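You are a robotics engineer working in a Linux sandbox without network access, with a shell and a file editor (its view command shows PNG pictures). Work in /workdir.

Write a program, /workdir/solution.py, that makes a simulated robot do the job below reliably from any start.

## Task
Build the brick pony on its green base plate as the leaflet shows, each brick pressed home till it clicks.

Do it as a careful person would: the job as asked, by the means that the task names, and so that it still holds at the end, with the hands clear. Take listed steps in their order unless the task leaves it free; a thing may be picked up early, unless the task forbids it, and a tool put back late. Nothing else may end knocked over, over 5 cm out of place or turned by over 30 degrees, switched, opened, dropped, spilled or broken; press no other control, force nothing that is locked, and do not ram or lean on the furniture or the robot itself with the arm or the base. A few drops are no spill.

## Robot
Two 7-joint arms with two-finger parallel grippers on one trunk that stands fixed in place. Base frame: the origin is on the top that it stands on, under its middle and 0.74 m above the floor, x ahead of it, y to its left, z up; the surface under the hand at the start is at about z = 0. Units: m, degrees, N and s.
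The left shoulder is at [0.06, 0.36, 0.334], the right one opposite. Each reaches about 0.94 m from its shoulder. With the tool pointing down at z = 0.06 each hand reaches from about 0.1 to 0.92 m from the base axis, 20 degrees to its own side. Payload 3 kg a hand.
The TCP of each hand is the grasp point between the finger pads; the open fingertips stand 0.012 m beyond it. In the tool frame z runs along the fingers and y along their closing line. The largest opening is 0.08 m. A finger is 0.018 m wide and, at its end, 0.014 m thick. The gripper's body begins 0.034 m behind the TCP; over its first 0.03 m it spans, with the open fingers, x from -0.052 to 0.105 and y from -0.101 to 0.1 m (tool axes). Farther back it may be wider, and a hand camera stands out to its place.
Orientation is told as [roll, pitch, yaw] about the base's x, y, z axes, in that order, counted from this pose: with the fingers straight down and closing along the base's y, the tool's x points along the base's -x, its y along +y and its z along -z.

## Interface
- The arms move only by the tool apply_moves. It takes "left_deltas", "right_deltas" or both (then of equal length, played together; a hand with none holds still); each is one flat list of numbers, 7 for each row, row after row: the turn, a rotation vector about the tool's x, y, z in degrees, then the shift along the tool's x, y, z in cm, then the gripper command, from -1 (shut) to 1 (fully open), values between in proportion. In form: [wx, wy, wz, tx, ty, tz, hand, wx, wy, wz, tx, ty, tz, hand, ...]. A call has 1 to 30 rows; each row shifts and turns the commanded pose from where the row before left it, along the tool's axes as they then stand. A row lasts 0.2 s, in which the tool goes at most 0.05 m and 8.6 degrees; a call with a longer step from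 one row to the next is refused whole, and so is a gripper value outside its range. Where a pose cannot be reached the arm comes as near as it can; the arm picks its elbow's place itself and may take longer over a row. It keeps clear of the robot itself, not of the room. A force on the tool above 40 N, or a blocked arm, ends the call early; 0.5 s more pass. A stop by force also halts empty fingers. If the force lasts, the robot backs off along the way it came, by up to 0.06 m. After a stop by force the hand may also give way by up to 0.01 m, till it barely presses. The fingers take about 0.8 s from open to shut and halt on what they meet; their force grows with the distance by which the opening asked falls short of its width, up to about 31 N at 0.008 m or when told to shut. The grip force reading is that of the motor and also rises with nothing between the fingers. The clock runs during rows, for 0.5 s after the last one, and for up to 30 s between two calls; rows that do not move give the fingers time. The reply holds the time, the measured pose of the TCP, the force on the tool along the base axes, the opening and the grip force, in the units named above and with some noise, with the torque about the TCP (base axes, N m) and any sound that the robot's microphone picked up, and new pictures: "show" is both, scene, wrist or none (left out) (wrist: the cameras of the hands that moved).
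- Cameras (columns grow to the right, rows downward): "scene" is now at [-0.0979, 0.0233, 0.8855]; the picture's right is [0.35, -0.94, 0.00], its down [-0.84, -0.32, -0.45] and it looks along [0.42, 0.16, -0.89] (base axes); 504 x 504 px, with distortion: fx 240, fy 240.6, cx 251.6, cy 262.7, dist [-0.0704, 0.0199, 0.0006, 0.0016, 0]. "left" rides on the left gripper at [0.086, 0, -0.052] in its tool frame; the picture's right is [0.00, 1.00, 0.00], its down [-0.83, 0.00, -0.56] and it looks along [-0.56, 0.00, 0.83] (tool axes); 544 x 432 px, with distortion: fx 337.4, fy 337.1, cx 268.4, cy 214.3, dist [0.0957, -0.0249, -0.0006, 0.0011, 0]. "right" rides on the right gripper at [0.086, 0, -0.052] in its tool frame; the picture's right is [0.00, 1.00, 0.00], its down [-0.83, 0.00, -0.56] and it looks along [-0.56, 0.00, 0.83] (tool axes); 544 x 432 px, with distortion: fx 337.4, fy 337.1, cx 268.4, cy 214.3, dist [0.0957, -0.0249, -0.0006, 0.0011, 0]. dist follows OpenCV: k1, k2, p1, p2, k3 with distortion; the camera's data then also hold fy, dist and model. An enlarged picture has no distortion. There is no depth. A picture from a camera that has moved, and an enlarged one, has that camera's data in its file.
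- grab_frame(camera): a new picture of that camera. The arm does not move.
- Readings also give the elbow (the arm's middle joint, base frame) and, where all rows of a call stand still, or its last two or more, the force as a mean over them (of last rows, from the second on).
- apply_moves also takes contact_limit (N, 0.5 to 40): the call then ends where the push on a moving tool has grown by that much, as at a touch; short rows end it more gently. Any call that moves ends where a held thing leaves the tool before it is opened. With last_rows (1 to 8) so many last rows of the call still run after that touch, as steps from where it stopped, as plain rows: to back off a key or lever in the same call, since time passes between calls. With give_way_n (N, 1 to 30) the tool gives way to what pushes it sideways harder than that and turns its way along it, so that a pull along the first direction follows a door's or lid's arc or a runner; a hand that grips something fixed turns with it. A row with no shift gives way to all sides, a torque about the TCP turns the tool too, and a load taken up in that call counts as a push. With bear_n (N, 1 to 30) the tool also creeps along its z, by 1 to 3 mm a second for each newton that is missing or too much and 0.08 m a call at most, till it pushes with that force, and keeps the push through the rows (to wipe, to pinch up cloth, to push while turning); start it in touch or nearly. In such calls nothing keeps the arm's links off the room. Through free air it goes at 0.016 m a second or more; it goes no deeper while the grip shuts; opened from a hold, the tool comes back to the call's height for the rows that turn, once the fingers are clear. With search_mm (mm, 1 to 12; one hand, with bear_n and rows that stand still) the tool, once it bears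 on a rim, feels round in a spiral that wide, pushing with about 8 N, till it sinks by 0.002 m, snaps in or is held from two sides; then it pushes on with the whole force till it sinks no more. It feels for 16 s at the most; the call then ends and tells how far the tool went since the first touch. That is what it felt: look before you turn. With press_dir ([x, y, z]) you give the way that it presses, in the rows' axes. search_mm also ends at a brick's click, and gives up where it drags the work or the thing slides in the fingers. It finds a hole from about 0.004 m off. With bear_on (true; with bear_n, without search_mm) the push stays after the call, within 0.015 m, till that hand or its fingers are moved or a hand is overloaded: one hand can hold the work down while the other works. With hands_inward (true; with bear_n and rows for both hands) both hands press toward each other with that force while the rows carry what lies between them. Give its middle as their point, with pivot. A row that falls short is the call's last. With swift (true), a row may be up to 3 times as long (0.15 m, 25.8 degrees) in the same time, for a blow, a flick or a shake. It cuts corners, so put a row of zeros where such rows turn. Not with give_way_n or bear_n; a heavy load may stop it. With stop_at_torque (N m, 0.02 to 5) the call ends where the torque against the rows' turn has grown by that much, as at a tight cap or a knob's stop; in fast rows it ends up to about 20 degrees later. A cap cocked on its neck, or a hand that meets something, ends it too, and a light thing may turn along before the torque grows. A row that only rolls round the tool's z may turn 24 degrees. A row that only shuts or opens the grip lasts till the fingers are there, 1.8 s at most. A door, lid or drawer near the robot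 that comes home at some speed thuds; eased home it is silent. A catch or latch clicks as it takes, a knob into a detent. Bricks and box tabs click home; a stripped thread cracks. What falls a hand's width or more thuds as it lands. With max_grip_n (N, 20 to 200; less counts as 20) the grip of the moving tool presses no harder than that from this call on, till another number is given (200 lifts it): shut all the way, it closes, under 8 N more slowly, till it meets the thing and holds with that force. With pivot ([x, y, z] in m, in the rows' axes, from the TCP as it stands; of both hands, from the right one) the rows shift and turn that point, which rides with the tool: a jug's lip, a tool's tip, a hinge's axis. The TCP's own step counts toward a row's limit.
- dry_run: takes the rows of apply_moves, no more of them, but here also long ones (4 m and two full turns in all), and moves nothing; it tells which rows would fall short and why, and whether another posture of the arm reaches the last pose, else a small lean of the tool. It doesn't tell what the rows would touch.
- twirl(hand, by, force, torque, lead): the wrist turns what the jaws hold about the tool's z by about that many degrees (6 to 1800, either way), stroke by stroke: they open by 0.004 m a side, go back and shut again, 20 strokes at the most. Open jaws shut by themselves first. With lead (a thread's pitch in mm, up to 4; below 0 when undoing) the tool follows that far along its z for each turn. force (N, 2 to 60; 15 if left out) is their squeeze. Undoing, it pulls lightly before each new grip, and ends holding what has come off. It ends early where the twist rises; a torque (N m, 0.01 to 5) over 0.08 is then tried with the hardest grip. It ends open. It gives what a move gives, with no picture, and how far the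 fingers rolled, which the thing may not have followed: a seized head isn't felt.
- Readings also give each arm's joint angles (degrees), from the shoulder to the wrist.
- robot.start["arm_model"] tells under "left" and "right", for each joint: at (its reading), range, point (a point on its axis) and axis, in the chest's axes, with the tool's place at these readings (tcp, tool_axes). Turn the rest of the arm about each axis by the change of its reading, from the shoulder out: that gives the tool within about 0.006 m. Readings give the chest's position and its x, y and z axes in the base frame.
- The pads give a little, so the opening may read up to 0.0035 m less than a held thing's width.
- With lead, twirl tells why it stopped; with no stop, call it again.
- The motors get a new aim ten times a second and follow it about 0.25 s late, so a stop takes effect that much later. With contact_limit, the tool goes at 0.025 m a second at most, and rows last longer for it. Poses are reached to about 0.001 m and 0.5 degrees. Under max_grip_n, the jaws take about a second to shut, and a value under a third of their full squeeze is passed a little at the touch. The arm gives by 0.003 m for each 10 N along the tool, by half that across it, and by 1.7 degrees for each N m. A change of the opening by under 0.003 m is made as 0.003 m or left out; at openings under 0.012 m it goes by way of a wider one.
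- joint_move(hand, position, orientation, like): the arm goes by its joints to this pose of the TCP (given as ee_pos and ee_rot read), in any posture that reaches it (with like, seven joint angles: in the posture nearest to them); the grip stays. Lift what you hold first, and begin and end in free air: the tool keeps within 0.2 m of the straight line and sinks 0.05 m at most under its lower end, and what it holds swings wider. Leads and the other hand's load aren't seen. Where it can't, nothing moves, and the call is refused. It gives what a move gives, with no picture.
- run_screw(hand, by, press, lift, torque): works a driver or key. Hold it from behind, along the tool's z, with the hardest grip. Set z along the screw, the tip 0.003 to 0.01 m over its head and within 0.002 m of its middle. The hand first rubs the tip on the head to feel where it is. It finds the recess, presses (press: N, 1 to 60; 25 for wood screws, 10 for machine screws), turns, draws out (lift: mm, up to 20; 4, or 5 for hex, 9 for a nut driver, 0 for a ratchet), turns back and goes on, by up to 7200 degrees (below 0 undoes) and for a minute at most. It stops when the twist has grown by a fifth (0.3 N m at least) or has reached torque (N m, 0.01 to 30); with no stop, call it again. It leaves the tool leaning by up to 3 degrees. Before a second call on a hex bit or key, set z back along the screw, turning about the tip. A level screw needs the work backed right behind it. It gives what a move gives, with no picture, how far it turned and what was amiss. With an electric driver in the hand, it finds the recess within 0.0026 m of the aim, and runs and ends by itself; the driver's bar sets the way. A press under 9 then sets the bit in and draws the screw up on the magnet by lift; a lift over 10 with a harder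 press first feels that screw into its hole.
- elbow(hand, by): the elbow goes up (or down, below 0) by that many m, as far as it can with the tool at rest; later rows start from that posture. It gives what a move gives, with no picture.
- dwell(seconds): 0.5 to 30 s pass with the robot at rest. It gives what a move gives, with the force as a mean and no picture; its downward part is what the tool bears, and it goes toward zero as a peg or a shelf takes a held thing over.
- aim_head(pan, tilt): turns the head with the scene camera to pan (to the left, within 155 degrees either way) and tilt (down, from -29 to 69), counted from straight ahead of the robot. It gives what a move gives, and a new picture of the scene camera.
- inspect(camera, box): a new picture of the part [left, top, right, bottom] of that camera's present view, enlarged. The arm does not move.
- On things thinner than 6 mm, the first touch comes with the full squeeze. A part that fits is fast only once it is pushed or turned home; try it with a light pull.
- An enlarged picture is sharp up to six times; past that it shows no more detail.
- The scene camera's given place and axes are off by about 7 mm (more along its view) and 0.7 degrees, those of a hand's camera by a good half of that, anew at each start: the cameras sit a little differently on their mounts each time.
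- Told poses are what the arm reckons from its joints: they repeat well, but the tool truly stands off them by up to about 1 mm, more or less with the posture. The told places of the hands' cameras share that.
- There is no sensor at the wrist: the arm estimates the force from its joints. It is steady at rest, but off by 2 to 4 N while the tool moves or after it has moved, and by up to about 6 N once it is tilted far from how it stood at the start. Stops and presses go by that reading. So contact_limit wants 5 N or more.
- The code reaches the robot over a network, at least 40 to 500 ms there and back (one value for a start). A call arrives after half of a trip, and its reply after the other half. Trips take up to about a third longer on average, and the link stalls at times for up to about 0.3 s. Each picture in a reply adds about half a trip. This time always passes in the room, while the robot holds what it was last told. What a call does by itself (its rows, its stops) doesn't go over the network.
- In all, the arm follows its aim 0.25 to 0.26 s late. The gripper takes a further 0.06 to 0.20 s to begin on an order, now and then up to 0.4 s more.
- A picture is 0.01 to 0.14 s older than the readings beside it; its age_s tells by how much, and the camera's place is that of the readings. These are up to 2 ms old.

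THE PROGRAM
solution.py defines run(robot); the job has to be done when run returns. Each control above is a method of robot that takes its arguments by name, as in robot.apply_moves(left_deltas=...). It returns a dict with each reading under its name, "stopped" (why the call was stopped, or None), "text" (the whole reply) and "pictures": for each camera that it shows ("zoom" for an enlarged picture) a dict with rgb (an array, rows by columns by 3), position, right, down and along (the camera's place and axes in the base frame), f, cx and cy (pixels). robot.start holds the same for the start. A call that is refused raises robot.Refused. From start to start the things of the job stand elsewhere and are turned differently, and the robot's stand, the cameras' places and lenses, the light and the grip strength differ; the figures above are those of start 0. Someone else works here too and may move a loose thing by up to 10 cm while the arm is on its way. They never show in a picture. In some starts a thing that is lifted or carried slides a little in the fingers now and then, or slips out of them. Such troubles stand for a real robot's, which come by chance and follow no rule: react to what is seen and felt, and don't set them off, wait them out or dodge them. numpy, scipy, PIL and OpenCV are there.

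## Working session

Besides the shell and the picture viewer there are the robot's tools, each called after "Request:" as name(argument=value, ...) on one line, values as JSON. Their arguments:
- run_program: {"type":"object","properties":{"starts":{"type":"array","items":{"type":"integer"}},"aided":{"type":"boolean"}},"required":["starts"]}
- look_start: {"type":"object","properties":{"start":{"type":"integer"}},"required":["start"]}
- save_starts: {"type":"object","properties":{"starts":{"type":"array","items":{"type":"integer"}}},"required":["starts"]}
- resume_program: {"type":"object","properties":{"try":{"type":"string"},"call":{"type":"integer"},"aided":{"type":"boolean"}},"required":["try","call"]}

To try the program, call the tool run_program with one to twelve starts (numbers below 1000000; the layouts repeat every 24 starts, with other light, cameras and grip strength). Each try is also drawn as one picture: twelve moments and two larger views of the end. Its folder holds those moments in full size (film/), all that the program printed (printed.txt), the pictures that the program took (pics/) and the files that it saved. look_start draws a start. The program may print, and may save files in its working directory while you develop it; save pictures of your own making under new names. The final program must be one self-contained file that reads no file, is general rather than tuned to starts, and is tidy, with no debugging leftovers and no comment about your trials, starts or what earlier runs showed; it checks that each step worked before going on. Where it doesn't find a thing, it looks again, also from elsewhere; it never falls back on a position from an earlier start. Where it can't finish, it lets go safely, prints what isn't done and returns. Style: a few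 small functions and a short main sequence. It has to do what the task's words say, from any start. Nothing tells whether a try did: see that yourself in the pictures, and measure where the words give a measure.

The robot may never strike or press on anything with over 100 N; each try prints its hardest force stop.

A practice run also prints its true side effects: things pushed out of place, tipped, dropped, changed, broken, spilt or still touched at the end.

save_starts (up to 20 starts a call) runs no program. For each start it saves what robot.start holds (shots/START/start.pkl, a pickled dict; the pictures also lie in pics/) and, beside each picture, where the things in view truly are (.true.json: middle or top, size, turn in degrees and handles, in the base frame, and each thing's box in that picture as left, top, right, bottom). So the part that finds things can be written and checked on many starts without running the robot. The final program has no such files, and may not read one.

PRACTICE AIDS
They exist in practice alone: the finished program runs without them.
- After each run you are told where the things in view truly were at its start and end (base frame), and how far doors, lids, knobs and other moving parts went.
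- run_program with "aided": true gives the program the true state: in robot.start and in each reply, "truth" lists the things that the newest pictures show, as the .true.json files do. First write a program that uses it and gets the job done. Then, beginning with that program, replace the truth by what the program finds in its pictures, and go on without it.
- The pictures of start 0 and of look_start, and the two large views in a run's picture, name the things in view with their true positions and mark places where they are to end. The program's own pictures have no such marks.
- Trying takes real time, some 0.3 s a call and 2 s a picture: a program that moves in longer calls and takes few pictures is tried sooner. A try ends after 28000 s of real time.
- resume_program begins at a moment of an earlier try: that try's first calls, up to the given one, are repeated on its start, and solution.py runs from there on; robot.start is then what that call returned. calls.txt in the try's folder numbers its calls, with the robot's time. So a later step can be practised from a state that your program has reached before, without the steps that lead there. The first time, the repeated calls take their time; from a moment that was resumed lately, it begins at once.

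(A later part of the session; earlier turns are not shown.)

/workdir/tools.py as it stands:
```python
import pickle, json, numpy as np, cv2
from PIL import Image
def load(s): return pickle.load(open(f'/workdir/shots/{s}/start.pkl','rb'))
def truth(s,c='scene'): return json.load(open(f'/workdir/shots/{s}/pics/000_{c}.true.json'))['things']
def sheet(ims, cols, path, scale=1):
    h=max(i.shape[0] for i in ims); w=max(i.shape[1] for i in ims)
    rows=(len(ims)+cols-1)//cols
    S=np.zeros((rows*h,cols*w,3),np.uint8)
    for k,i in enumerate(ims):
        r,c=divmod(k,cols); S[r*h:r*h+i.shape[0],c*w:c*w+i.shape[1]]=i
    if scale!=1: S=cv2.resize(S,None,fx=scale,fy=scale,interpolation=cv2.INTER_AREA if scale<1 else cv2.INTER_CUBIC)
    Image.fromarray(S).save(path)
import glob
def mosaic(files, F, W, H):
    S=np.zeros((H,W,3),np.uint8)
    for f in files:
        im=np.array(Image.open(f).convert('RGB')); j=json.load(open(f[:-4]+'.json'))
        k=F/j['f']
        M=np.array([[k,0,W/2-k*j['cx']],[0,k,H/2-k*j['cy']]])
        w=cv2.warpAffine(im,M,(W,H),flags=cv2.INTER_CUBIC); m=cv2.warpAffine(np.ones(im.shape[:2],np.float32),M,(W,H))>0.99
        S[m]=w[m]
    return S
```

```bash
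cd /workdir && cat p_look.py; sed -n 270,284p p_task.py
```

```text
# ---------------------------------------------------------------- looking

# Where each hand looks from: bearing, distance from its shoulder and lean, for the left arm.
OUTLOOKS = ((80, 0.31, 38), (32, 0.38, 36), (-8, 0.32, 40), (-36, 0.49, 34), (-66, 0.34, 38))


def within_reach(bench, arm, hands):
    """Of these poses, those that the open hand can take, each as (arm, pose, posture)."""
    slack, joints = bench.reach(arm, np.array(hands), bench.things(), 0.08, (0,))
    return [(arm, hand, posture) for hand, posture, spare in zip(hands, joints, slack) if spare > 0.004]


def outlooks(bench, arm, attempt):
    """Poses from which a hand's camera sees its half of the table; each attempt has others."""
    turn, back = ((0, 0), (-18, 0.03), (16, -0.02), (-8, -0.04), (7, 0.06))[attempt]
    foot = arm.chain.points[0] * [1, 1, 0]
    return within_reach(bench, arm, [pose(foot, arm.sign * (bearing + turn)) @ pose((distance - back, 0, 0.27), 0, lean + 100 * back)
                                     for bearing, distance, lean in OUTLOOKS])


def looks(bench, outlooks):
    """The views from these outlooks, one after the other, but for those that the arm does not get to."""
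    for arm, hand, joints in outlooks:
        with contextlib.suppress(Trouble):
            bench.travel(arm, hand, joints)
            yield arm.look()


def close_looks(bench, point, distance, arms=None):
    for arm in sorted(arms or bench.arms, key=lambda arm: arm.parked):
        hands = [pose(point, arm.bearing(point) + turn, lean) @ pose((-0.025, 0, distance))
                 for lean in (15, 30, 45, 0) for turn in (0, 60, -60)]
        yield from looks(bench, within_reach(bench, arm, hands)[:2])


def looks_round(bench, point, distance):
    for turn in range(0, 360, 60):
        hands = [pose(point, turn, lean) @ pose((-0.025, 0, distance)) for lean in (-18, -6, 6, 20)]
        arms = sorted(bench.arms, key=lambda arm: arm.parked)
        yield from looks(bench, [outlook for arm in arms for outlook in within_reach(bench, arm, hands)][:1])


def far_looks(bench, near, arms, first=0):
    """Views of the whole table, over and over from other places, beginning near that point."""
    for attempt in range(first, 5):
        ahead = [outlook for arm in arms for outlook in outlooks(bench, arm, attempt)]
        yield from looks(bench, sorted(ahead, key=lambda outlook: (outlook[0].parked, norm(outlook[1][:2, 3] - near[:2]))))


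def overlap(a, b):
    return min(room(corners(one.shape, one.pose)[None], [solid(two.shape, two.pose)])[0] for one, two in ((a, b), (b, a))) < -0.002


def merged(pieces):
    """Of sightings that cover each other, the best."""
    kept = []
    for piece in sorted(pieces, key=lambda piece: -piece.score):
        if not any(overlap(piece, other) for other in kept):
            kept.append(piece)
    return kept


def alike(piece):
    """The poses that a piece cannot be told from."""
    return [piece.pose @ pose(yaw=turn) for turn in range(0, 360, 30 if piece.shape == "peg" else symmetry(SHAPES[piece.shape]))]


def level(T):
    return pose(T[:3, 3] * [1, 1, 0], yaw_of(T))


def calibrate(arm, views):
    """Find how the hand's camera sits on its mount from where it shows the finger pads, and put the views right."""
    guesses, fits = [pose((0, 0, 0.002 * z)) for z in (0, 1, -1, 2, -2, 3, -3, 4, -4)], []
    for view in views:
        in_hand = copy.copy(view)
        in_hand.camera, in_hand.blockers = arm.camera, []
        fits.append(track(in_hand, pads_model(arm.gap), guesses, 0.012, slack=np.repeat([1, 0.002], 3)))
    log("pads", arm.side, [(mm(T), round(float(shown), 2)) for T, shown in fits if T is not None])
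    fits = [twist(T) for T, shown in fits if shown > 0.6]
    if not fits:
        raise Trouble(f"the {arm.side} camera does not show its fingers")
    told, arm.camera = arm.camera, inv(nudge(np.median(fits, 0))) @ arm.camera
    for view in views:
        view.camera = view.camera @ inv(told) @ arm.camera


def kind(piece):
    return piece.colour, piece.shape


def missing(bench):
    """The kinds of the pieces still to be built in whose place is not known."""
    return Counter(map(kind, STEPS[len(bench.done):])) - Counter(map(kind, bench.loose))


def surplus(bench):
    return Counter(map(kind, bench.loose)) - Counter(map(kind, STEPS[len(bench.done):]))


def note_plate(bench, view):
    """Take the plate's pose from a view, if it shows; of its two ways round, the one that the pony has."""
    for ways in plate_guesses(view):
        if bench.plate is not None:
            ways.sort(key=lambda T: abs(yaw_of(inv(bench.plate) @ T)))
        same, flipped = (track(view, bench.pony(), [T], 0.026, range(-8, 9, 2), NEARLY_FLAT) for T in ways)
        T, shown = flipped if flipped[1] > same[1] + 0.04 and bench.done else same
        log("plate seen", T is not None and mm(T), same[1], flipped[1])
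        if shown > 0.45:
            bench.plate, bench.plate_known = level(T), True
            return True


def backdrop(bench, view):
    """The pixels that may show a leaflet or the wall."""
    return covered(view, [planes - [0, 0, 0, 0.008] for planes in bench.upright])


def note(bench, view):
    """Take what a view shows into what is known. Gives the pieces that are new."""
    if not bench.plate_known:
        note_plate(bench, view)
    view.blockers += bench.things()[len(bench.loose):]
    seen = detect(view, bench.upset, backdrop(bench, view))
    seen = [piece for piece in seen if room(corners(piece.shape, piece.pose)[None], FIXTURES)[0] > -0.012]
    known, bench.loose = bench.loose, merged(bench.loose + seen)
    return [piece for piece in bench.loose if not any(overlap(piece, other) for other in known)]


def sight_piece(view, piece, T, least):
    """Whether that share of a loose piece's edges shows near the pose T. If so, the piece takes its pose from them."""
    rest, model, yaws = RESTS[piece.shape][piece.rest]
    seen, shown = track(view, model, [T @ inv(rest)], 0.012, range(-9, 10, 3) if len(yaws) > 1 else (0,))
    log("piece", seen is not None and mm(rest @ inv(T) @ seen), "%.2f" % shown)
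    if shown > least:
        piece.pose = seen @ rest
        return True


def confirm(bench, piece):
    """Replace a sighting by what shows in its place from near by. Where glare hides its colour, its edges will do."""
    for view in itertools.islice(close_looks(bench, piece.pose[:3, 3], 0.1), 2):
        bench.loose = [other for other in bench.loose if not overlap(piece, other)]
        note(bench, view)
        bench.loose = [other for other in bench.loose if other.score > 5 or other.rest or not overlap(piece, other)]
        if any(overlap(piece, other) for other in bench.loose):
            return
        if kind(piece) in missing(bench) and sight_piece(view, piece, piece.pose, 0.68):
            return bench.loose.append(piece)


def find_pieces(bench, views):
    """Have a close look at the kinds that seem too many; then go through these views till no piece is missing."""
    for piece in sorted(bench.loose, key=lambda piece: piece.score):
        if piece in bench.loose and kind(piece) in surplus(bench):
            log("surplus", kind(piece), mm(piece.pose), int(piece.score))
            confirm(bench, piece)
    for view in views if missing(bench) else ():
        log("missing", dict(missing(bench)))
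        for piece in note(bench, view):
            log("  found", piece.colour, piece.shape, piece.rest, mm(piece.pose), int(piece.score))
            confirm(bench, piece)
            log("  confirmed", [(p.colour, p.shape, p.rest, int(p.score)) for p in bench.loose if overlap(p, piece)])
        if not missing(bench):
            return


def find_strays(bench, near):
    """Look round that point for pieces that have fallen or been moved."""
    bench.upset |= set(missing(bench))
    find_pieces(bench, itertools.islice(close_looks(bench, near * [1, 1, 0], 0.2), 2))


def colour_votes(bench, view, colour):
    """For each pixel: 1 where that colour shows and nothing known explains it, -3 where the bare plate or table shows."""
    colours, plate = colour_map(view), outline(view, "base", bench.plate)
    known = backdrop(bench, view) | covered(view, view.blockers + FIXTURES)
    known |= np.any([outline(view, *part) for part in bench.parts() if part[0] != "base"], 0)
    bare = ndimage.binary_erosion((colours == "green") | (colours == "wood") & ~plate)
    return ((colours == colour) & ~ndimage.binary_dilation(known, iterations=3)) - 3.0 * bare


def stray_points(bench, views, colour, centre):
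    """The points of the biggest lump round a centre that shows in that colour from several sides and is no known piece."""
    grid = centre + np.moveaxis(np.mgrid[-0.14:0.14:0.003, -0.14:0.14:0.003, 0.002:bench.height() + 0.06:0.003], 0, -1)
    votes = np.array([ndimage.map_coordinates(colour_votes(bench, view, colour), view.project(grid).T[::-1], order=0).T for view in views])
    likely, total = (votes > 0).sum(0) > 1, np.zeros(grid.shape[:3])
    likely[likely] = room(np.insert(grid[likely], 3, 0, 1)[:, None], bench.upright + FIXTURES) > 0.015
    for view, vote in zip(views, votes):
        total[likely] += vote[likely] * in_sight(grid[likely], view.camera[:3, 3], view.blockers + bench.things())
    lumps, _ = ndimage.label(total >= 2)
    return grid[lumps == 1 + np.bincount(lumps.ravel(), total.ravel() ** 3, 2)[1:].argmax()]


def find_plate(bench, near, arms):
    """Look for the plate where it was, and else all over the table; take its exact pose from near by."""
    def shows(views):
        return any(note_plate(bench, view) for view in views)

    distance = 0.11 + bench.height()
    if bench.plate is None or not shows(close_looks(bench, bench.plate[:3, 3], distance, arms)):
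        if not (bench.plate_known or shows(far_looks(bench, near, arms))):
            raise Trouble("the base plate is nowhere to be seen")
        shows(close_looks(bench, bench.plate[:3, 3], distance, arms))


def scene_picture(bench):
    picture, = bench.arms[0].listen(bench.robot.inspect(camera="scene", box=[100, 110, 404, 414]))["pictures"].values()
    keep(picture)  #DBG
    return picture


def note_leaflet(bench, picture, known=None):
    unprinted = dict(picture, rgb=cv2.morphologyEx(picture["rgb"], cv2.MORPH_CLOSE, np.ones((5, 5))))
    bench.leaflet = find_leaflet(View(unprinted, bench.scene_error @ camera_of(picture), faintest=0.04), known)
    if bench.leaflet is not known: log("LEAFLET", mm(bench.leaflet))


def survey(bench):
    """Find the leaflet, the plate and the loose pieces, and how the three cameras truly sit."""
    for arm in bench.arms:
        bench.park(arm)
    bench.robot.aim_head(pan=0, tilt=58)
    picture, middle = scene_picture(bench), pose((0.3, 0, 0))
    note_leaflet(bench, picture)
    for arm in bench.arms:
        views = list(looks(bench, outlooks(bench, arm, 0)))
        calibrate(arm, views)
        for view in views:
            note(bench, view)
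    find_plate(bench, middle[:3, 3], bench.arms)
    find_pieces(bench, far_looks(bench, middle[:3, 3], bench.arms, 1))
    log("loose", len(bench.loose), [(p.colour, p.shape, int(p.score)) for p in bench.loose])
    spread = joined([moved(MODELS[shape], inv(middle) @ T) for shape, T in bench.parts()])
    guesses = [raised(middle, height) for height in (0, -0.012, 0.012, -0.024, 0.024)]
    seen, _ = track(View(picture, camera_of(picture)), spread, guesses, 0.032, np.arange(-1.5, 2, 0.5), np.array([1, 1, 0.02, 0.02, 0.02, 1]))
    bench.scene_error = middle @ inv(seen)
    note_leaflet(bench, picture)
    return True
    return arm.send(rows, bear_n=force, press_dir=(-arm.pose[2, :3] * TO_TOOL).tolist(), **options)


def slide_plate(bench, arm, hand, joints, shift):
    log("slide", arm.side, mm(hand), shift)
    bench.failed.append((arm, hand))
    arm.opening = 0.04
    bench.travel(arm, backed(hand), joints)
    touch_down(arm, hand)
    bear(arm, [STILL] * 5, 10)
    start, bench.plate_known = arm.pose, False
    log("bearing", mm(start), arm.force)
    bear(arm, arm.rows([pose(shift) @ start], 0.01), 10)
    log("slid", mm(arm.pose), arm.force)
    bench.plate = pose((arm.pose - start)[:3, 3] * [1, 1, 0]) @ bench.plate
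```

```bash
cd /workdir && sed -n 340,475p runs/034_start49/printed.txt | cut -c1-170
```

```text
[94 1122]   push [-0.54  0.12  1.29  0.    0.1  -0.18] [-0.5 -1.3  4. ]
[94 1124] told ['heard: click']
[94 1124]   push [-0.66  0.18  0.09  0.    0.1  -0.18] [ 0.4 -1.2  5.9]
[94 1125] seen 0 [ 1.3 -0.4  5.5]
[94 1128] === step 16 white slope
[95 1128] pick white slope 0 right [ 460.18 -214.57   18.     -0.     -0.    -10.9 ] hold [-6.  0. 18.  0.  0.  0.]
[96 1140] piece [-1.64  0.59 -0.   -0.   -0.    1.01] 0.80
[96 1140] colours {'white': 0.24, 'pink': 0.0}
[96 1145] grip 0.031 [-0.24 -0.16 -0.4   0.   -0.3   0.1 ] [ 0.38  0.11 -0.55]
[97 1152] held [ 0.55  0.02 -0.22  0.02 -0.07  0.55] 0.82
[97 1152] plate [ 0.35 -0.13 -0.07 -0.56  0.05 -0.28] 0.82 near [-0.01 -0.01  0.01] 0.83
[98 1155] plate [ 0.21 -0.04 -0.14 -0.52  0.03  0.05] 0.82 near [ 0.05 -0.05 -0.  ] 0.83
[98 1158]   miss 2 [-0.57 -0.03  0.12] -0.16 [0.04 0.13] [ 1.6 -0.4  0. ]
[98 1160]   push [ 0.36 -0.51  4.18  0.14  0.12  0.16] [-1.  -1.3  4.7]
[98 1161]   push [ 0.73 -0.54  4.1   0.14 -0.08  0.16] [-0.4  0.4  6.1]
[99 1163] plate [-1.23  0.51 -0.26 -0.01  0.39 -0.01] 0.64 near [0.12 1.35 0.05] 0.79
[99 1167]   miss 1 [-0.46 -0.43  0.02] -0.12 [-0.43 -0.27] [1.5 1.4 0.1]
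[99 1168]   push [ 0.71 -0.37  3.99 -0.33 -0.27  0.12] [-0.7 -2.6  4. ]
[99 1170] told ['heard: pop']
[99 1170]   push [ 1.03 -0.4   3.99 -0.33 -0.27  0.12] [-0.9 -3.2  5.7]
[99 1171]   push [ 1.06 -0.4   4.   -0.33 -0.37  0.12] [-1.  -2.   7.4]
[100 1173] plate [-0.71  0.05  0.22 -0.46  0.47 -0.31] 0.78 near [-0.02 -0.04 -0.04] 0.81
[100 1175]   miss 1 [ 0.24 -0.16  0.45] -0.12 [ 0.28 -0.05] [ 0.5 -0.1 -0.1]
[100 1177]   push [ 0.46  0.33  3.76  0.28 -0.05  0.12] [-0.7 -1.1  4. ]
[100 1178]   push [ 0.49  0.33  3.77  0.28 -0.15  0.12] [-0.5  0.   5.7]
[100 1179]   push [ 0.49  0.33  3.77  0.28 -0.15  0.12] [-1.  -0.9  8. ]
[100 1180]   push [ 1.    0.36  3.78  0.28 -0.15  0.12] [-1.1 -2.1 11.4]
[100 1183] short [ 0.36  0.18  3.14 -0.28  0.05 -0.12] [ 2.5  0.5 -1.3] [ 56.  18.   7. 125.  -4.  38. -10.]
[101 1184] plate [-0.3  -0.35 -0.38 -0.46  0.37 -0.08] 0.67 near [1.45 0.13 0.02] 0.77
[101 1187]   miss 1 [ 0.18 -0.07 -0.23] -0.15 [-0.29  0.44] [ 1.1 -0.5  1. ]
[101 1189]   push [ 0.41  0.15  4.03 -0.29  0.44  0.15] [-0.3 -1.4  4. ]
[101 1190]   push [ 0.44  0.18  4.04 -0.2   0.34  0.15] [-0.5 -0.1  5.4]
[101 1191]   push [ 0.46  0.1   4.04 -0.2   0.34  0.25] [-0.8 -0.9  7.5]
[101 1192]   push [ 0.66  0.15  4.04 -0.2   0.34  0.25] [-1.1 -1.4  9.6]
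[101 1193]   push [ 1.31 -0.    4.25 -0.2   0.34  0.25] [-1.3 -0.2 11.5]
[101 1196] short [1.53 0.32 3.28 0.1  0.16 0.35] [2.4 0.8 0.2] [ 56.  18.   6. 125.  -4.  37.  -9.]
[102 1197] plate [-1.57 -0.48 -0.15 -0.54  0.29 -0.34] 0.66 near [2.76 0.11 0.01] 0.78
[102 1200]   miss 1 [0.06 0.05 0.3 ] 0.00 [0.06 0.41] [ 0.8  0.  -0.6]
[102 1202]   push [ 0.52  0.09  3.91  0.16  0.4  -0.  ] [ 0.1 -1.1  4.8]
[102 1203]   push [ 0.84  0.06  3.91  0.16  0.4  -0.  ] [ 0.2 -1.4  6.7]
[102 1204]   push [ 0.87  0.06  3.92  0.15  0.3  -0.  ] [-0.1 -0.3  8.4]
[102 1205]   push [ 0.99  0.02  3.92  0.25  0.3  -0.  ] [-0.3 -0.9 10.4]
[102 1207]   push [ 1.5   0.05  3.82  0.25  0.3  -0.  ] [-0.8 -1.4 13. ]
[102 1209] short [ 2.07  0.12  3.29 -0.25  0.09  0.  ] [ 0.1 -1.1  1. ] [ 56.  18.   7. 125.  -4.  37. -10.]
[103 1210] plate [-1.35  0.12 -0.19 -0.5  -0.07 -0.3 ] 0.58 near [4.39 0.08 0.01] 0.68
[103 1213]   miss 1 [-0.06 -0.16 -0.09] 0.19 [-0.38  0.6 ] [ 0.3 -1.2 -0.1]
[103 1215]   push [ 0.32 -0.23  4.09 -0.38  0.6  -0.19] [0.4 0.3 4.7]
[103 1216]   push [ 0.69 -0.32  4.1  -0.28  0.49 -0.19] [0.3 1.8 8.9]
[103 1218]   push [ 1.1  -0.25  4.1  -0.08  0.49 -0.19] [ 0.4  0.1 11.4]
[103 1219]   push [ 1.64 -0.22  4.01 -0.08  0.39 -0.2 ] [ 0.   0.2 12.9]
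[103 1220]   push [ 1.77 -0.29  3.91 -0.08  0.39 -0.2 ] [ 0.1  0.5 12.8]
[103 1221]   push [ 1.89 -0.27  3.92 -0.08  0.29 -0.2 ] [-0.3  1.2 14.7]
[103 1223] short [ 0.91  0.1   3.17 -0.11 -0.39 -0.3 ] [2.6 0.6 3. ] [ 56.  18.   7. 125.  -4.  37.  -9.]
[104 1224] plate [-1.33  0.13 -0.29 -0.2   0.1  -0.25] 0.55
[104 1224] TROUBLE the pony is not where it was
[107 1238] plate seen [302.64  78.59   0.24  -0.44  -0.22  75.55] 0.6782965296969533 0.48831551484813046
[107 1238] set down [397.66 -22.36  17.09  -0.     0.07  45.01] piece [401.74 -18.22   0.     0.02  -0.    45.55]
[109 1269] plate seen [302.29  78.38   0.09  -0.41  -0.22  75.49] 0.682426059446672 0.499918073432121
[109 1269] === step 16 white slope
[110 1269] pick white slope 0 right [ 397.54  -22.5    18.      0.      0.   -134.45] hold [ -6.   0.  18.   0.   0. 180.]
[111 1287] piece [ 0.08  0.57 -0.    0.    0.   -0.56] 0.89
[111 1287] colours {'white': 0.24, 'pink': 0.0}
[111 1292] grip 0.031 [-0.39 -0.04 -0.2  -0.1  -0.1   0.01] [ 0.75 -0.89 -2.03]
[112 1298] held [-0.07 -0.13 -0.31 -0.    0.12 -0.02] 0.77
[112 1298] plate [-2.01  2.09 -0.25  0.24  0.33 -0.02] 0.72 near [ 3.16  0.02 -0.  ] 0.33
[112 1301] short [  4.03  -0.41 -11.9   -0.24  -0.15  -0.22] [ 1.5  1.9 24.1] [  46.   18.   16.  124.   -8.   40. -188.]
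[112 1302] told ['stopped in row 3 (right hand): the force on the tool passed its limit at 44 N (the readings are from after the stop); the commanded pose is now the meas
[112 1302] short [  4.41  -0.41 -10.38  -0.24  -0.45   0.08] [ 2.4  1.6 -1.1] [  46.   18.   17.  124.   -8.   39. -187.]
[112 1302] TROUBLE the right hand did not get to its place: stopped in row 3 (right hand): the force on the tool passed its limit at 44 N (the readings are from after the
[113 1305] set down [402.16 -17.66  18.12   0.    -0.12  45.01] piece [ 398.24  -21.76    0.      0.      0.   -135.01]
[115 1337] plate seen [302.16  78.29   0.2   -0.3   -0.24  75.54] 0.6962168668426751 0.5037998316050861
[115 1337] === step 16 white slope
[116 1337] pick white slope 0 left [402.48 -17.52  18.     0.     0.    44.99] hold [ -6.   0.  18.   0.   0. 180.]
[116 1356] elbow 0.045 [-27.1 -48.9 -38. ] [-55.7 -38.9 -16.2] [-75.18 -37.34   0.  ] [-0.11  0.34 -0.1 ] 1.6
[117 1370] piece [-0.71 -0.18 -0.   -0.   -0.    0.18] 0.77
[117 1370] colours {'white': 0.24, 'pink': 0.0}
[117 1376] grip 0.031 [ 0.66 -0.56  0.3  -0.1   0.3  -0.08] [ 1.12 -0.09  1.28]
[118 1385] held [ 0.24 -0.   -0.08  0.05  0.08 -0.12] 0.80
[118 1385] plate [-0.67  0.49 -0.3  -0.1   0.14  0.02] 0.70 near [ 3.01  0.04 -0.01] 0.40
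[118 1388] told ['stopped in row 5 (left hand): the force on the tool passed its limit at 45 N (the readings are from after the stop); the commanded pose is now the measu
[118 1388] short [ -2.34  -1.29 -15.21  -0.15   0.68  -0.02] [0.6 0.9 2.8] [ 38. -16.   4. 167.   4.  29. -66.]
[118 1388] TROUBLE the left hand did not get to its place: stopped in row 5 (left hand): the force on the tool passed its limit at 45 N (the readings are from after the s
[119 1391] set down [402.61 -22.94  18.4    0.    -0.08 -48.19] piece [398.35 -18.13   0.01  -0.05  -0.   131.69]
[121 1427] elbow 0.029 [-35.  -45.  -32.5] [-57.3 -38.7 -14.8] [-75.2  -37.33  -0.  ] [-0.21 -0.37  0.1 ] 1.5
[123 1443] plate seen [302.23  77.87  -0.17   0.03  -0.18  75.53] 0.6939693470831991 0.49661608461673856
[123 1443] === step 16 white slope
[124 1443] pick white slope 0 left [402.34 -22.61  18.     0.     0.   131.69] hold [-6.  0. 18.  0.  0.  0.]
[124 1461] short [-1.57 -1.96  3.2   0.   -0.1  -0.1 ] [ 1.57  1.29 -0.15] [-59. -38. -13. 146.  -9.  71.   8.]
[125 1480] piece [ 1.89 -0.3  -0.    0.    0.    0.35] 0.80
[125 1480] colours {'white': 0.12, 'pink': 0.0}
[125 1486] grip 0.031 [ 0.07  0.12  0.4  -0.1  -0.4  -0.24] [0.92 0.01 1.46]
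[126 1501] held [ 0.1   0.04  0.01  0.03 -0.04  0.05] 0.84
[126 1501] plate [-0.4   0.76 -0.11  0.1  -0.09 -0.09] 0.49
[126 1501] TROUBLE the pony is not where it was
[131 1530] plate seen [300.97  77.92  -0.01   0.28   0.09  75.56] 0.5474795513645112 0.4039657799589857
[133 1547] set down [396.73 -21.36  18.4    0.     0.04  21.81] piece [402.31 -19.07   0.01   0.03  -0.    21.86]
[135 1583] elbow 0.020 [-40.8 -42.9 -28.2] [-56.8 -39.  -15.4] [-75.2  -37.33  -0.  ] [ 0.05 -0.19  0.4 ] 1.4
[135 1594] elbow 0.008 [15.3 18.8 48.9] [19.  17.6 44.8] [61.19 12.83  0.  ] [ 0.19  0.05 -0.36] 1.2
[137 1601] plate seen [302.48  77.98  -0.05  -0.01  -0.19  75.51] 0.7032329454737377 0.5111931184241579
[137 1601] === step 16 white slope
[138 1601] pick white slope 0 right [396.74 -21.3   18.     0.     0.    21.86] hold [-6.  0. 18.  0.  0.  0.]
[139 1621] piece [-0.51 -0.81  0.   -0.   -0.    0.1 ] 0.80
[139 1621] colours {'white': 0.25, 'pink': 0.0}
[139 1627] grip 0.031 [-0.2   0.24  0.2   0.2   0.2  -0.06] [ 2.66 -0.15  0.67]
[139 1635] elbow 0.010 [17.7 20.8 45.5] [25.1 18.5 37.9] [62.58 14.67  0.  ] [-0.08  0.29 -0.1 ] 1.1
[140 1635] held [ 0.42  0.02 -0.19 -0.05 -0.13  0.62] 0.84
[140 1635] plate [-1.09 -0.25 -0.17 -0.21  0.25 -0.08] 0.57 near [ 4.3  -0.13 -0.02] 0.75
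[141 1638] plate [ 0.23  0.43 -0.2  -0.1  -0.03 -0.03] 0.57 near [ 3.68 -0.05  0.01] 0.52
[141 1641]   miss 1 [-0.06  0.25 -0.33] 0.09 [-0.15  0.29] [2.2 1.6 0.6]
[141 1643]   push [-0.23 -0.12  3.63 -0.15  0.29  0.01] [-0.2 -4.2  1.8]
[141 1644]   push [-0.03 -0.07  3.63 -0.15  0.29  0.01] [-0.5 -4.6  3.3]
[141 1645]   push [-0.03 -0.06  3.63 -0.15  0.29  0.11] [-0.5 -2.9  5. ]
[141 1647] short [ 0.44  0.09  2.97  0.05  0.11 -0.11] [ 1.9 -1.1  0. ] [ 27.  22.  36. 125. -21.  39.   2.]
[142 1648] plate [-0.63 -0.25  0.25 -0.14  0.   -0.22] 0.60 near [ 4.43 -0.01 -0.01] 0.65
[142 1652]   miss 1 [ 0.42 -0.3  -0.34] -0.35 [-0.01 -0.13] [ 0.9 -0.3 -0.7]
[142 1654]   push [ 0.75  0.34  3.95  0.09 -0.13  0.35] [-1.  -1.9  5.8]
[142 1655]   push [ 1.16  0.35  3.95  0.09 -0.13  0.35] [-0.2 -2.2  7.9]
[143 1657] plate [-0.14  0.21 -0.11 -0.14  0.11  0.01] 0.60 near [-1.42 -0.    0.02] 0.29
[143 1661]   miss 1 [ 0.04  0.21 -0.25] 0.26 [-0.11  0.26] [ 2.  -1.  -0.2]
[143 1663]   push [-0.61 -0.12  4.15 -0.11  0.26 -0.16] [-0.8 -0.7  1.7]
[143 1664]   push [-0.64 -0.12  4.14 -0.1   0.36 -0.16] [-1.  -1.1  3.8]
[143 1665]   push [-0.54 -0.09  4.14 -0.1   0.36 -0.16] [-1.4 -1.7  6.1]
[143 1666]   push [-0.13 -0.05  4.04 -0.    0.36 -0.16] [-0.8 -1.1  8.3]
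[143 1667]   push [ 0.54 -0.03  3.76 -0.11  0.16 -0.16] [1.1 0.7 9.5]
[143 1670] told ['heard: pop']
[143 1670] short [ 1.54 -0.01  2.99 -0.49  0.04  0.16] [ 1.4 -2.1 -0.1] [ 26.  22.  36. 126. -20.  39.   2.]
[144 1671] plate [-5.09  0.34 -0.36 -0.22  0.27 -0.53] 0.56 near [-0.69 -0.36  0.03] 0.20
[144 1675]   miss 1 [ 0.45  0.22 -0.11] -0.07 [-0.13 -0.1 ] [ 1.6  1.  -0.5]
[144 1677]   push [-0.11  0.15  4.1  -0.03  0.    0.07] [-1.6 -2.2  4.6]
[144 1678]   push [-0.01  0.18  4.1  -0.03  0.    0.07] [-1.9 -3.   7. ]
[144 1679]   push [-0.13  0.31  4.21 -0.13 -0.1   0.07] [ 1.1 -1.3  8.8]
[144 1680]   push [-0.13  0.34  4.11 -0.03 -0.1   0.07] [ 0.7 -2.1 11.1]
[144 1682] short [ 1.92 -0.56  3.02  0.03  0.1   0.03] [ 1.1  0.6 -0.4] [ 26.  21.  36. 127. -20.  38.   2.]
[145 1683] plate [-5.62 -0.1   0.19  0.04  0.35 -0.43] 0.51
[145 1683] TROUBLE the pony is not where it was
Not done: the last 4 pieces, because the pony is not where it was
```

```bash
cd /workdir && cat show.py t56.py t49.py dbg.py; python show.py 034_start49 98 99 100 101 102 103; sed -n 300,340p runs/034_start49/printed.txt | cut -c1-150
```

```text
import sys, pickle, numpy as np
from tools import sheet
d=sys.argv[1]; ims=[pickle.load(open(f'runs/{d}/k{int(k):03d}.pkl','rb'))['picture']['rgb'] for k in sys.argv[2:]]
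sheet(ims,min(3,len(ims)),'v/show.png')
from dbg import *
import sys
np.set_printoptions(precision=2,suppress=True)
run=sys.argv[1]; ims=[]
for k in map(int,sys.argv[2:]):
    d=load_k(run,k); v=d['view']; m=S.MODELS[d['load'][0]]; T0=d['pose']@load_k(run,k+1)['load'][1]
    T,s=S.track(v,d['pony'],[d['plate']],0.005,(-1,0,1),S.NEARLY_FLAT)
    at=v.edges(S.visible(v,d['pony'],T,m.solids@S.inv(T0)),T)[0]
    c=(160,60,380,300)
    ims+=[draw(v,[],3,c),draw(v,[(v.edges(S.visible(v,m,T0),T0)[0],(0,0,255)),(at,)],3,c)]
sheet(ims,2,'v/show.png')
from dbg import *
import sys
run=sys.argv[1]; ims=[]
for k in map(int,sys.argv[2:]):
    d=load_k(run,k); v=d['view']
    T,s=S.track(v,d['pony'],[d['plate']],0.005,(-1,0,1),S.NEARLY_FLAT)
    at=v.edges(S.visible(v,d['pony'],T),T)[0]
    lo=np.maximum(at.min(0).astype(int)-15,0); hi=at.max(0).astype(int)+15
    sc=3 if (hi-lo).max()<290 else 2
    ims+=[draw(v,[],sc,(*lo,*hi)),draw(v,[(at,)],sc,(*lo,*hi))]
sheet(ims,2,'v/show.png')
from tools import *
import cv2, numpy as np
def draw(view, items, scale=2, crop=None):
    im=cv2.resize(view.rgb,None,fx=scale,fy=scale,interpolation=cv2.INTER_CUBIC)
    for it in items:
        at=it[0]; col=it[1] if len(it)>1 else (255,0,0)
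        for p in (at+0.5)*scale-0.5:
            if np.abs(p).max()<1e4: cv2.circle(im,(int(p[0]*16),int(p[1]*16)),14,col,-1,cv2.LINE_AA,4)
        if len(it)>2 and len(at): cv2.putText(im,it[2],tuple(int(x) for x in (at.min(0))*scale),0,0.45,(255,255,0),1)
    if crop is not None: im=im[crop[1]*scale:crop[3]*scale,crop[0]*scale:crop[2]*scale]
    return im
def survey(s): return pickle.load(open(f'/workdir/runs/{"009" if s<12 else "010"}_start{s}/out.pkl','rb'))
def pic(r): return list(r['pictures'].values())[0]
import glob, solution as S
def load_k(run,k):
    d=pickle.load(open(f'/workdir/runs/{run}/k{k:03d}.pkl','rb'))
    if 'pose' in d:
        parts=[S.prism(np.array([0,sign*(d['gap']/2+y),z]),0.0105,half,height)@S.inv(d['pose']) for sign in (-1,1) for y,z,half,height in ((0.0075,-0.013,0.0075,0.022),(0.018,0.005,0.012,0.035))]
        d['view']=S.View(d['picture'],d['pose']@d['camera'] if 'camera' in d else S.camera_of(d['picture'])@d['mount_error'],parts)
    d['pony']=S.joined([S.MODELS['base']]+[S.moved(S.MODELS[S.STEPS[i].shape],S.STEPS[i].slot) for i in d['done']])
    return d
def seen_ks(run):
    import re
    return [int(m) for m in re.findall(r'\[(\d+) \d+\] seen',open(f'/workdir/runs/{run}/printed.txt').read())]
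[84 1003] colours {'white': 0.25}
[84 1008] grip 0.0151 [ 0.34 -0.39  0.63  0.1  -0.1  -0.19] [ 1.3  -0.49 -1.1 ]
[84 1010] set down [340.59 -79.9   18.4    0.    28.    10.01] piece [340.   -80.     0.     0.     0.   100.01]
[84 1010] fly right [363.7  -75.82  62.55  -0.    28.    10.01] trials 6 lack 0.0019 True h 0.15 [ 0.   -0.02  0.    0.   -0.03  0.04  0.    0.    0. 
[84 1024] === step 14 white 1x2
[85 1024] pick white 1x2 0 right [340.   -80.    18.     0.     0.   100.01] hold [ 0.  0. 18.  0.  0.  0.]
[86 1032] piece [ 0.18 -0.22 -0.   -0.   -0.    0.12] 0.86
[86 1032] colours {'white': 0.21}
[86 1037] grip 0.031 [-0.25 -0.17  0.6  -0.1   0.1   0.07] [ 0.28  0.1  -0.59]
[87 1043] held [ 0.36 -0.07 -0.02 -0.08 -0.04 -0.24] 0.81
[87 1043] plate [ 0.23 -0.57 -0.28 -0.56 -0.04  0.21] 0.84 near [-0.02  0.01  0.07] 0.83
[88 1046] plate [ 0.09  0.1  -0.06 -0.56 -0.1  -0.03] 0.83 near [-0.03  0.06  0.05] 0.79
[88 1048]   miss 1 [ 0.14 -0.28 -0.25] -0.13 [ 0.02 -0.19] [ 2.  -0.5 -0.8]
[88 1050]   push [ 0.49  0.02  3.05  0.02 -0.19  0.13] [-1.  0.  4.]
[88 1051]   push [ 0.41 -0.06  2.65  0.12 -0.19  0.13] [-1.5  0.2  4. ]
[88 1052]   push [ 0.51 -0.04  2.45  0.12 -0.19  0.13] [-2.1 -0.7  6.2]
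[88 1053]   push [ 0.61  0.    0.95  0.12 -0.19  0.13] [-1.8  0.8  5.9]
[88 1054] told ['heard: click']
[88 1054]   push [ 0.41 -0.03 -0.05  0.12 -0.19  0.13] [-2.8  0.5  6.2]
[88 1056] seen 0 [-0.8 -0.1  5.3]
[88 1058] === step 15 pink slope
[89 1058] pick pink slope 0 right [175.19 289.35  18.    -0.   -28.   139.37] hold [  3.24  -1.94  18.     0.   -28.   165.  ]
[89 1058] fly right [193.   274.07  62.15  -0.   -28.   139.37] trials 13 lack 0.0048 True h 0.15 [ 0.01 -0.02  0.   -0.01  0.    0.13  0.04 -0.01  0.
[90 1070] piece [-0.2  0.1  0.   0.   0.   0. ] 0.77
[90 1070] colours {'white': 0.0, 'pink': 0.92}
[90 1076] grip 0.031 [-0.31 -0.13  0.16  0.16 -0.    0.11] [ 0.76 -1.99 -0.6 ]
[90 1077] set down [342.68 -85.75  18.     0.   -28.   115.01] piece [341.05 -82.26  -0.     0.     0.   -64.99]
[90 1077] fly right [ 352.61 -107.02   62.15   -0.    -28.    115.01] trials 5 lack 0.0052 True h 0.19 [ 0.05 -0.01  0.01  0.03 -0.04  0.02  0.04  0.0
[90 1094] === step 15 pink slope
[91 1094] pick pink slope 0 right [338.52 -76.82  18.     0.     0.   115.01] hold [ -6.   0.  18.   0.   0. 180.]
[92 1099] piece [ 0.74 -0.15 -0.    0.    0.   -0.41] 0.88
[92 1099] colours {'white': 0.0, 'pink': 0.95}
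[92 1104] grip 0.031 [-0.16 -0.44  0.2  -0.1   0.1   0.  ] [ 1.63 -0.39  0.16]
[93 1110] held [ 0.22 -0.05 -0.1   0.03  0.04  0.16] 0.77
[93 1110] plate [ 0.29 -0.19 -0.09 -0.54 -0.07 -0.05] 0.83 near [-0.02 -0.02  0.02] 0.71
[94 1113] plate [-0.2   0.07 -0.01 -0.56 -0.06 -0.01] 0.83 near [ 0.1  -0.    0.02] 0.67
[94 1117]   miss 3 [-0.35 -0.39 -0.29] 0.18 [0.1 0.1] [ 0.7  0.7 -0.3]
[94 1119]   push [-0.71  0.4   3.09  0.    0.1  -0.18] [-0.7 -0.2  2.9]
[94 1120]   push [-0.71  0.4   2.79  0.    0.1  -0.18] [-0.1 -1.3  4. ]
[94 1121]   push [-0.4  -0.05  2.29  0.    0.1  -0.18] [-0.2 -1.2  4.9]
[94 1122]   push [-0.54  0.12  1.29  0.    0.1  -0.18] [-0.5 -1.3  4. ]
```

View /workdir/v/show.png

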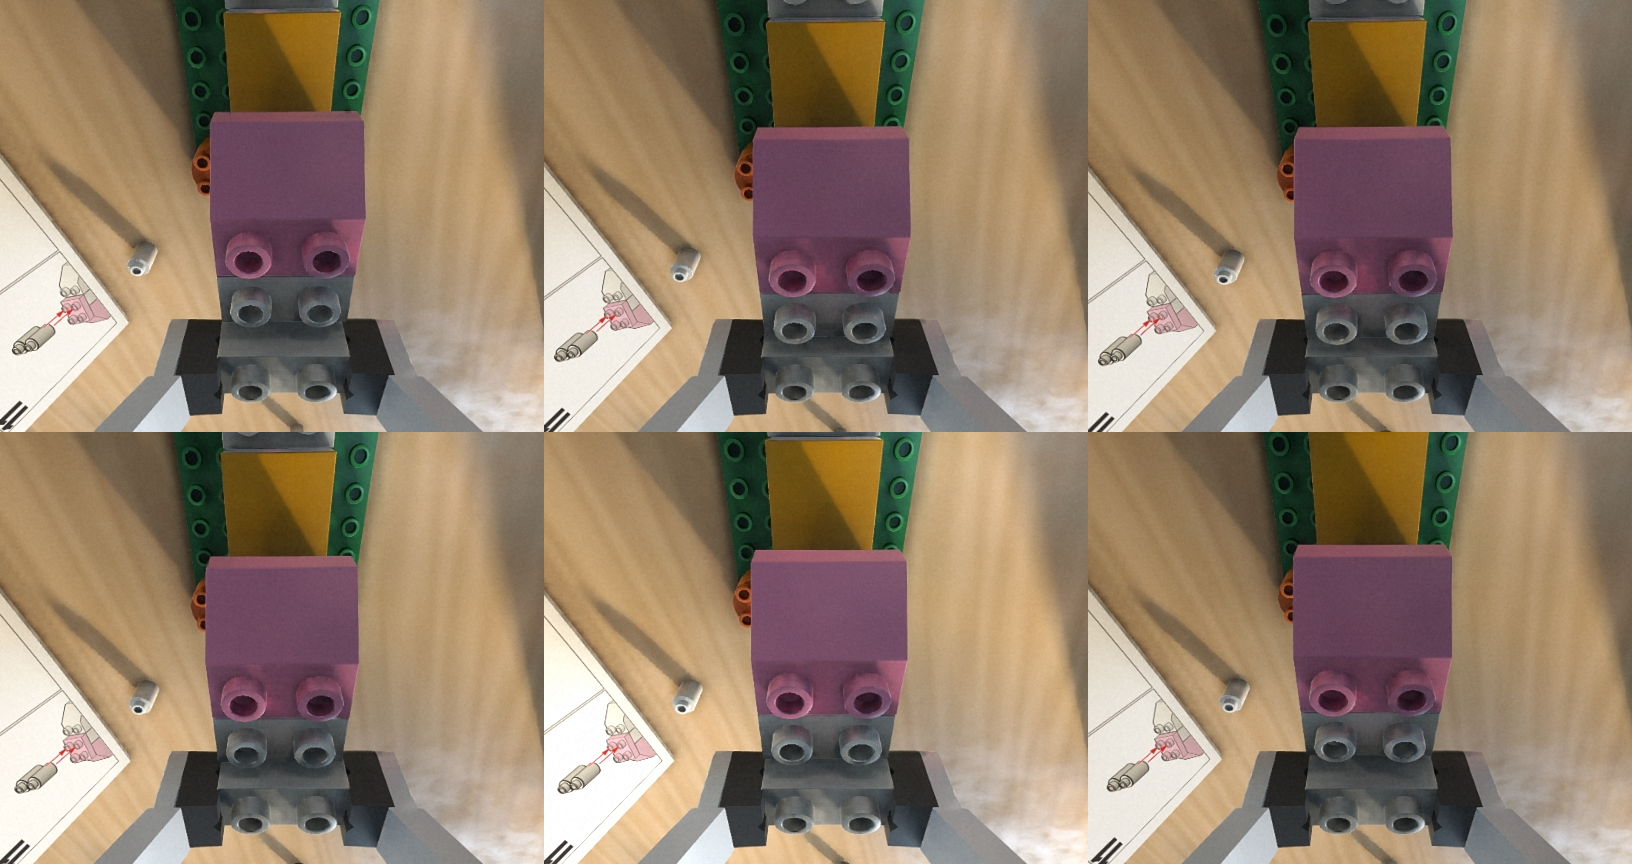

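```bash
cd /workdir && sed -n 392,453p runs/034_start55/printed.txt | cut -c1-150; grep -c "heard: click" runs/034_start55/printed.txt; grep -n "heard" runs/034_start55/printed.txt | grep -v "\['heard: click'\]"; for d in runs/033_start* runs/034_start*; do echo $d $(grep -n "=== step\|pop" $d/printed.txt | grep -B1 pop | grep step | awk '{print $5}' | tr '\n' ' '); done
```

```text
[105 1270] === step 18 white peg
[106 1270] pick white peg 0 right [210.87 199.48  18.     0.     0.   179.01] hold [ 0.  0. 18.  0.  0. 90.]
[106 1280] elbow 0.016 [42.8 35.2 31.1] [58.9 31.2 15.3] [74.89 29.83 -0.01] [ 0.6   0.21 -0.2 ] 1.2
[107 1280] piece [ 0.6  -0.29 -0.   -0.   -0.    0.15] 0.75
[107 1280] colours {'white': 0.23}
[107 1285] grip 0.0151 [-0.22 -0.33  0.1   0.2  -0.2  -0.27] [ 0.6   1.15 -0.47]
[108 1292] held [-0.05 -0.04  0.32 -0.    0.12  0.  ] 0.67
[108 1292] plate [ 1.21 -0.28  0.01 -0.2  -0.09  0.03] 0.77 near [ 0.02 -0.03 -0.1 ] 0.76
[109 1294] plate [-0.23 -0.04  0.27 -0.22 -0.08 -0.  ] 0.77 near [ 0.08 -0.05 -0.09] 0.78
[109 1297]   miss 1 [-0.31 -0.59  0.24] 0.00 [-0.08  0.07] [ 1.5  0.8 -1.6]
[109 1298]   push [ 0.79 -0.73  3.95 -0.08  0.07 -0.05] [-2.3 -2.2  5. ]
[110 1300] plate [ 0.09  0.12  0.31 -0.2  -0.08  0.07] 0.77 near [ 0.07 -0.08  0.03] 0.79
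[110 1303]   miss 1 [-0.08  0.11 -0.  ] 0.00 [-0.16  0.12] [ 1.6  0.7 -0.9]
[110 1304]   push [ 0.11 -0.17  2.9  -0.16  0.12 -0.23] [-1.2 -0.6  3.3]
[110 1305] told ['heard: pop']
[110 1305]   push [ 0.   -0.08  2.1  -0.16  0.12 -0.23] [-1.4 -1.   4.3]
[110 1306]   push [ 0.03 -0.28  1.3  -0.16  0.12 -0.23] [-2.  -1.2  5.1]
[110 1307]   push [ 0.23 -0.25  0.8  -0.16  0.12 -0.23] [-0.1 -1.6  4.6]
[110 1308] told ['heard: click']
[110 1308]   push [ 0.34 -0.34  0.3  -0.16  0.12 -0.23] [-1.1 -1.5  6.7]
[110 1309]   push [ 0.56 -0.51  0.3  -0.16  0.12 -0.23] [-1.6 -1.8  9.3]
[110 1310]   push [ 0.42 -0.74  0.3  -0.16  0.02 -0.23] [-2.2 -0.1 11.2]
[110 1312]   push [ 0.57 -0.61  0.   -0.16  0.12 -0.23] [-0.4 -2.7 13.6]
[110 1312] seen 1 [2.9 1.6 4.8]
[110 1315] again brown 2x2 [19.2  0.   6.4] 4 1
[110 1331] borne [ 0.23  0.26 -4.5   0.3  -0.9   0.4 ] [-0.49  0.   11.54] 1
[110 1334] borne [-0.75  0.84 -4.6  -0.   -1.6   0.3 ] [ 0.51  0.18 17.64] 1
[110 1337] borne [-1.05  0.8  -4.8   0.1  -2.9   0.6 ] [ 1.14  0.2  24.1 ] 1
[110 1339] again white peg [ 40.   -8.  147.2] 12 1
[110 1358] borne [ 0.66  0.34 -4.6  -0.2   1.2   0.4 ] [0.15 0.54 3.68] 1
[110 1361] borne [ 0.48  0.22 -4.6   0.2   0.9  -0.1 ] [-0.2   0.39  5.21] 1
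[110 1364] borne [ 0.48  0.22 -4.7   0.2   1.   -0.1 ] [1.17 1.82 7.05] 1
[110 1366] again brown 2x2 [-32.    0.    6.4] 0 1
[110 1366] === step 19 white peg
[111 1366] pick white peg 0 left [  97.9  -118.83   18.     -0.     15.    -45.59] hold [  0.   0.  18.  -0.  15. -45.]
[111 1380] fly left [ 106.96 -128.07   66.3    -0.     15.    -45.59] trials 2 lack 0.0041 True h 0.19 [ 0.    0.    0.    0.01  0.02  0.01  0.01  0. 
[111 1395] elbow 0.024 [36.4 32.7 43.6] [54.9 26.1 26.3] [75.44 23.45  6.89] [ 0.5  -0.14  0.34] 1.3
[112 1395] piece [ 0.03  0.98  0.    0.   -0.   -3.82] 0.76
[112 1395] colours {'white': 0.23}
[112 1399] grip 0.0151 [-0.03  0.06 -0.42  0.05 -0.1  -0.18] [0.83 0.7  0.65]
[112 1401] set down [299.92  20.11  17.6    0.    15.   -54.76] piece [300.    20.     0.     0.     0.    -9.76]
[112 1412] === step 19 white peg
[113 1412] pick white peg 0 left [300.    20.    18.     0.     0.    -9.76] hold [  0.   0.  18.   0.   0. -90.]
[114 1416] piece [-0.    0.67  0.    0.   -0.   -0.88] 0.82
[114 1416] colours {'white': 0.2}
[114 1421] grip 0.0151 [ 0.3  -0.16 -0.   -0.   -0.2   0.13] [ 1.36  0.22 -0.78]
[115 1426] swung? [ 0.09  0.13  0.2   0.03  0.44 -0.02] 0.63 0.63
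[115 1426] held [-0.15  0.16  0.38  0.04  0.05  0.  ] 0.63
[115 1426] plate [-1.74  1.67  0.29 -0.05  0.22  0.32] 0.76 near [ 0.05 -0.04  0.13] 0.75
[116 1429] plate [-0.02  0.24  0.32  0.    0.2  -0.  ] 0.78 near [ 0.09 -0.01  0.09] 0.75
[116 1431]   miss 1 [ 0.27 -0.05  0.28] 0.00 [0.17 0.17] [ 0.4 -0.1 -2.4]
[116 1433]   push [ 0.01  0.18  3.02  0.17  0.17 -0.22] [ 0.6 -0.1  4. ]
[116 1434]   push [ 0.02  0.18  2.02  0.17  0.17 -0.22] [0.1 0.6 5.2]
[116 1435]   push [-0.18  0.15  1.22  0.17  0.17 -0.22] [0.3 1.  5.7]
[116 1436] told ['heard: click']
[116 1436]   push [-0.29  0.24  0.32  0.17  0.17 -0.22] [0.7 1.8 4.7]
[116 1437]   push [-0.28  0.21  0.21  0.07  0.17 -0.22] [0.4 2.3 6.6]
[116 1438]   push [-0.37  0.1   0.21  0.07  0.17 -0.22] [-0.4  3.1  9.1]
[116 1439]   push [-0.27  0.11  0.21  0.07  0.17 -0.32] [-0.6  1.2 10.2]
[116 1440]   push [-0.27  0.11  0.21  0.07  0.17 -0.32] [-1.1  1.9 12.9]
[116 1441] seen 1 [0.4 0.1 5. ]
Perhaps not done: a joint was pressed again but was not heard to click
20
406:[110 1305] told ['heard: pop']
453:Perhaps not done: a joint was pressed again but was not heard to click
runs/033_start40 10
runs/033_start43
runs/033_start46 10
runs/033_start47
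runs/033_start57 10
runs/033_start61 11
runs/033_start62 15
runs/033_start68
runs/034_start47 10
runs/034_start49 16 16
runs/034_start50
runs/034_start51
runs/034_start52
runs/034_start53
runs/034_start54
runs/034_start55 18
```

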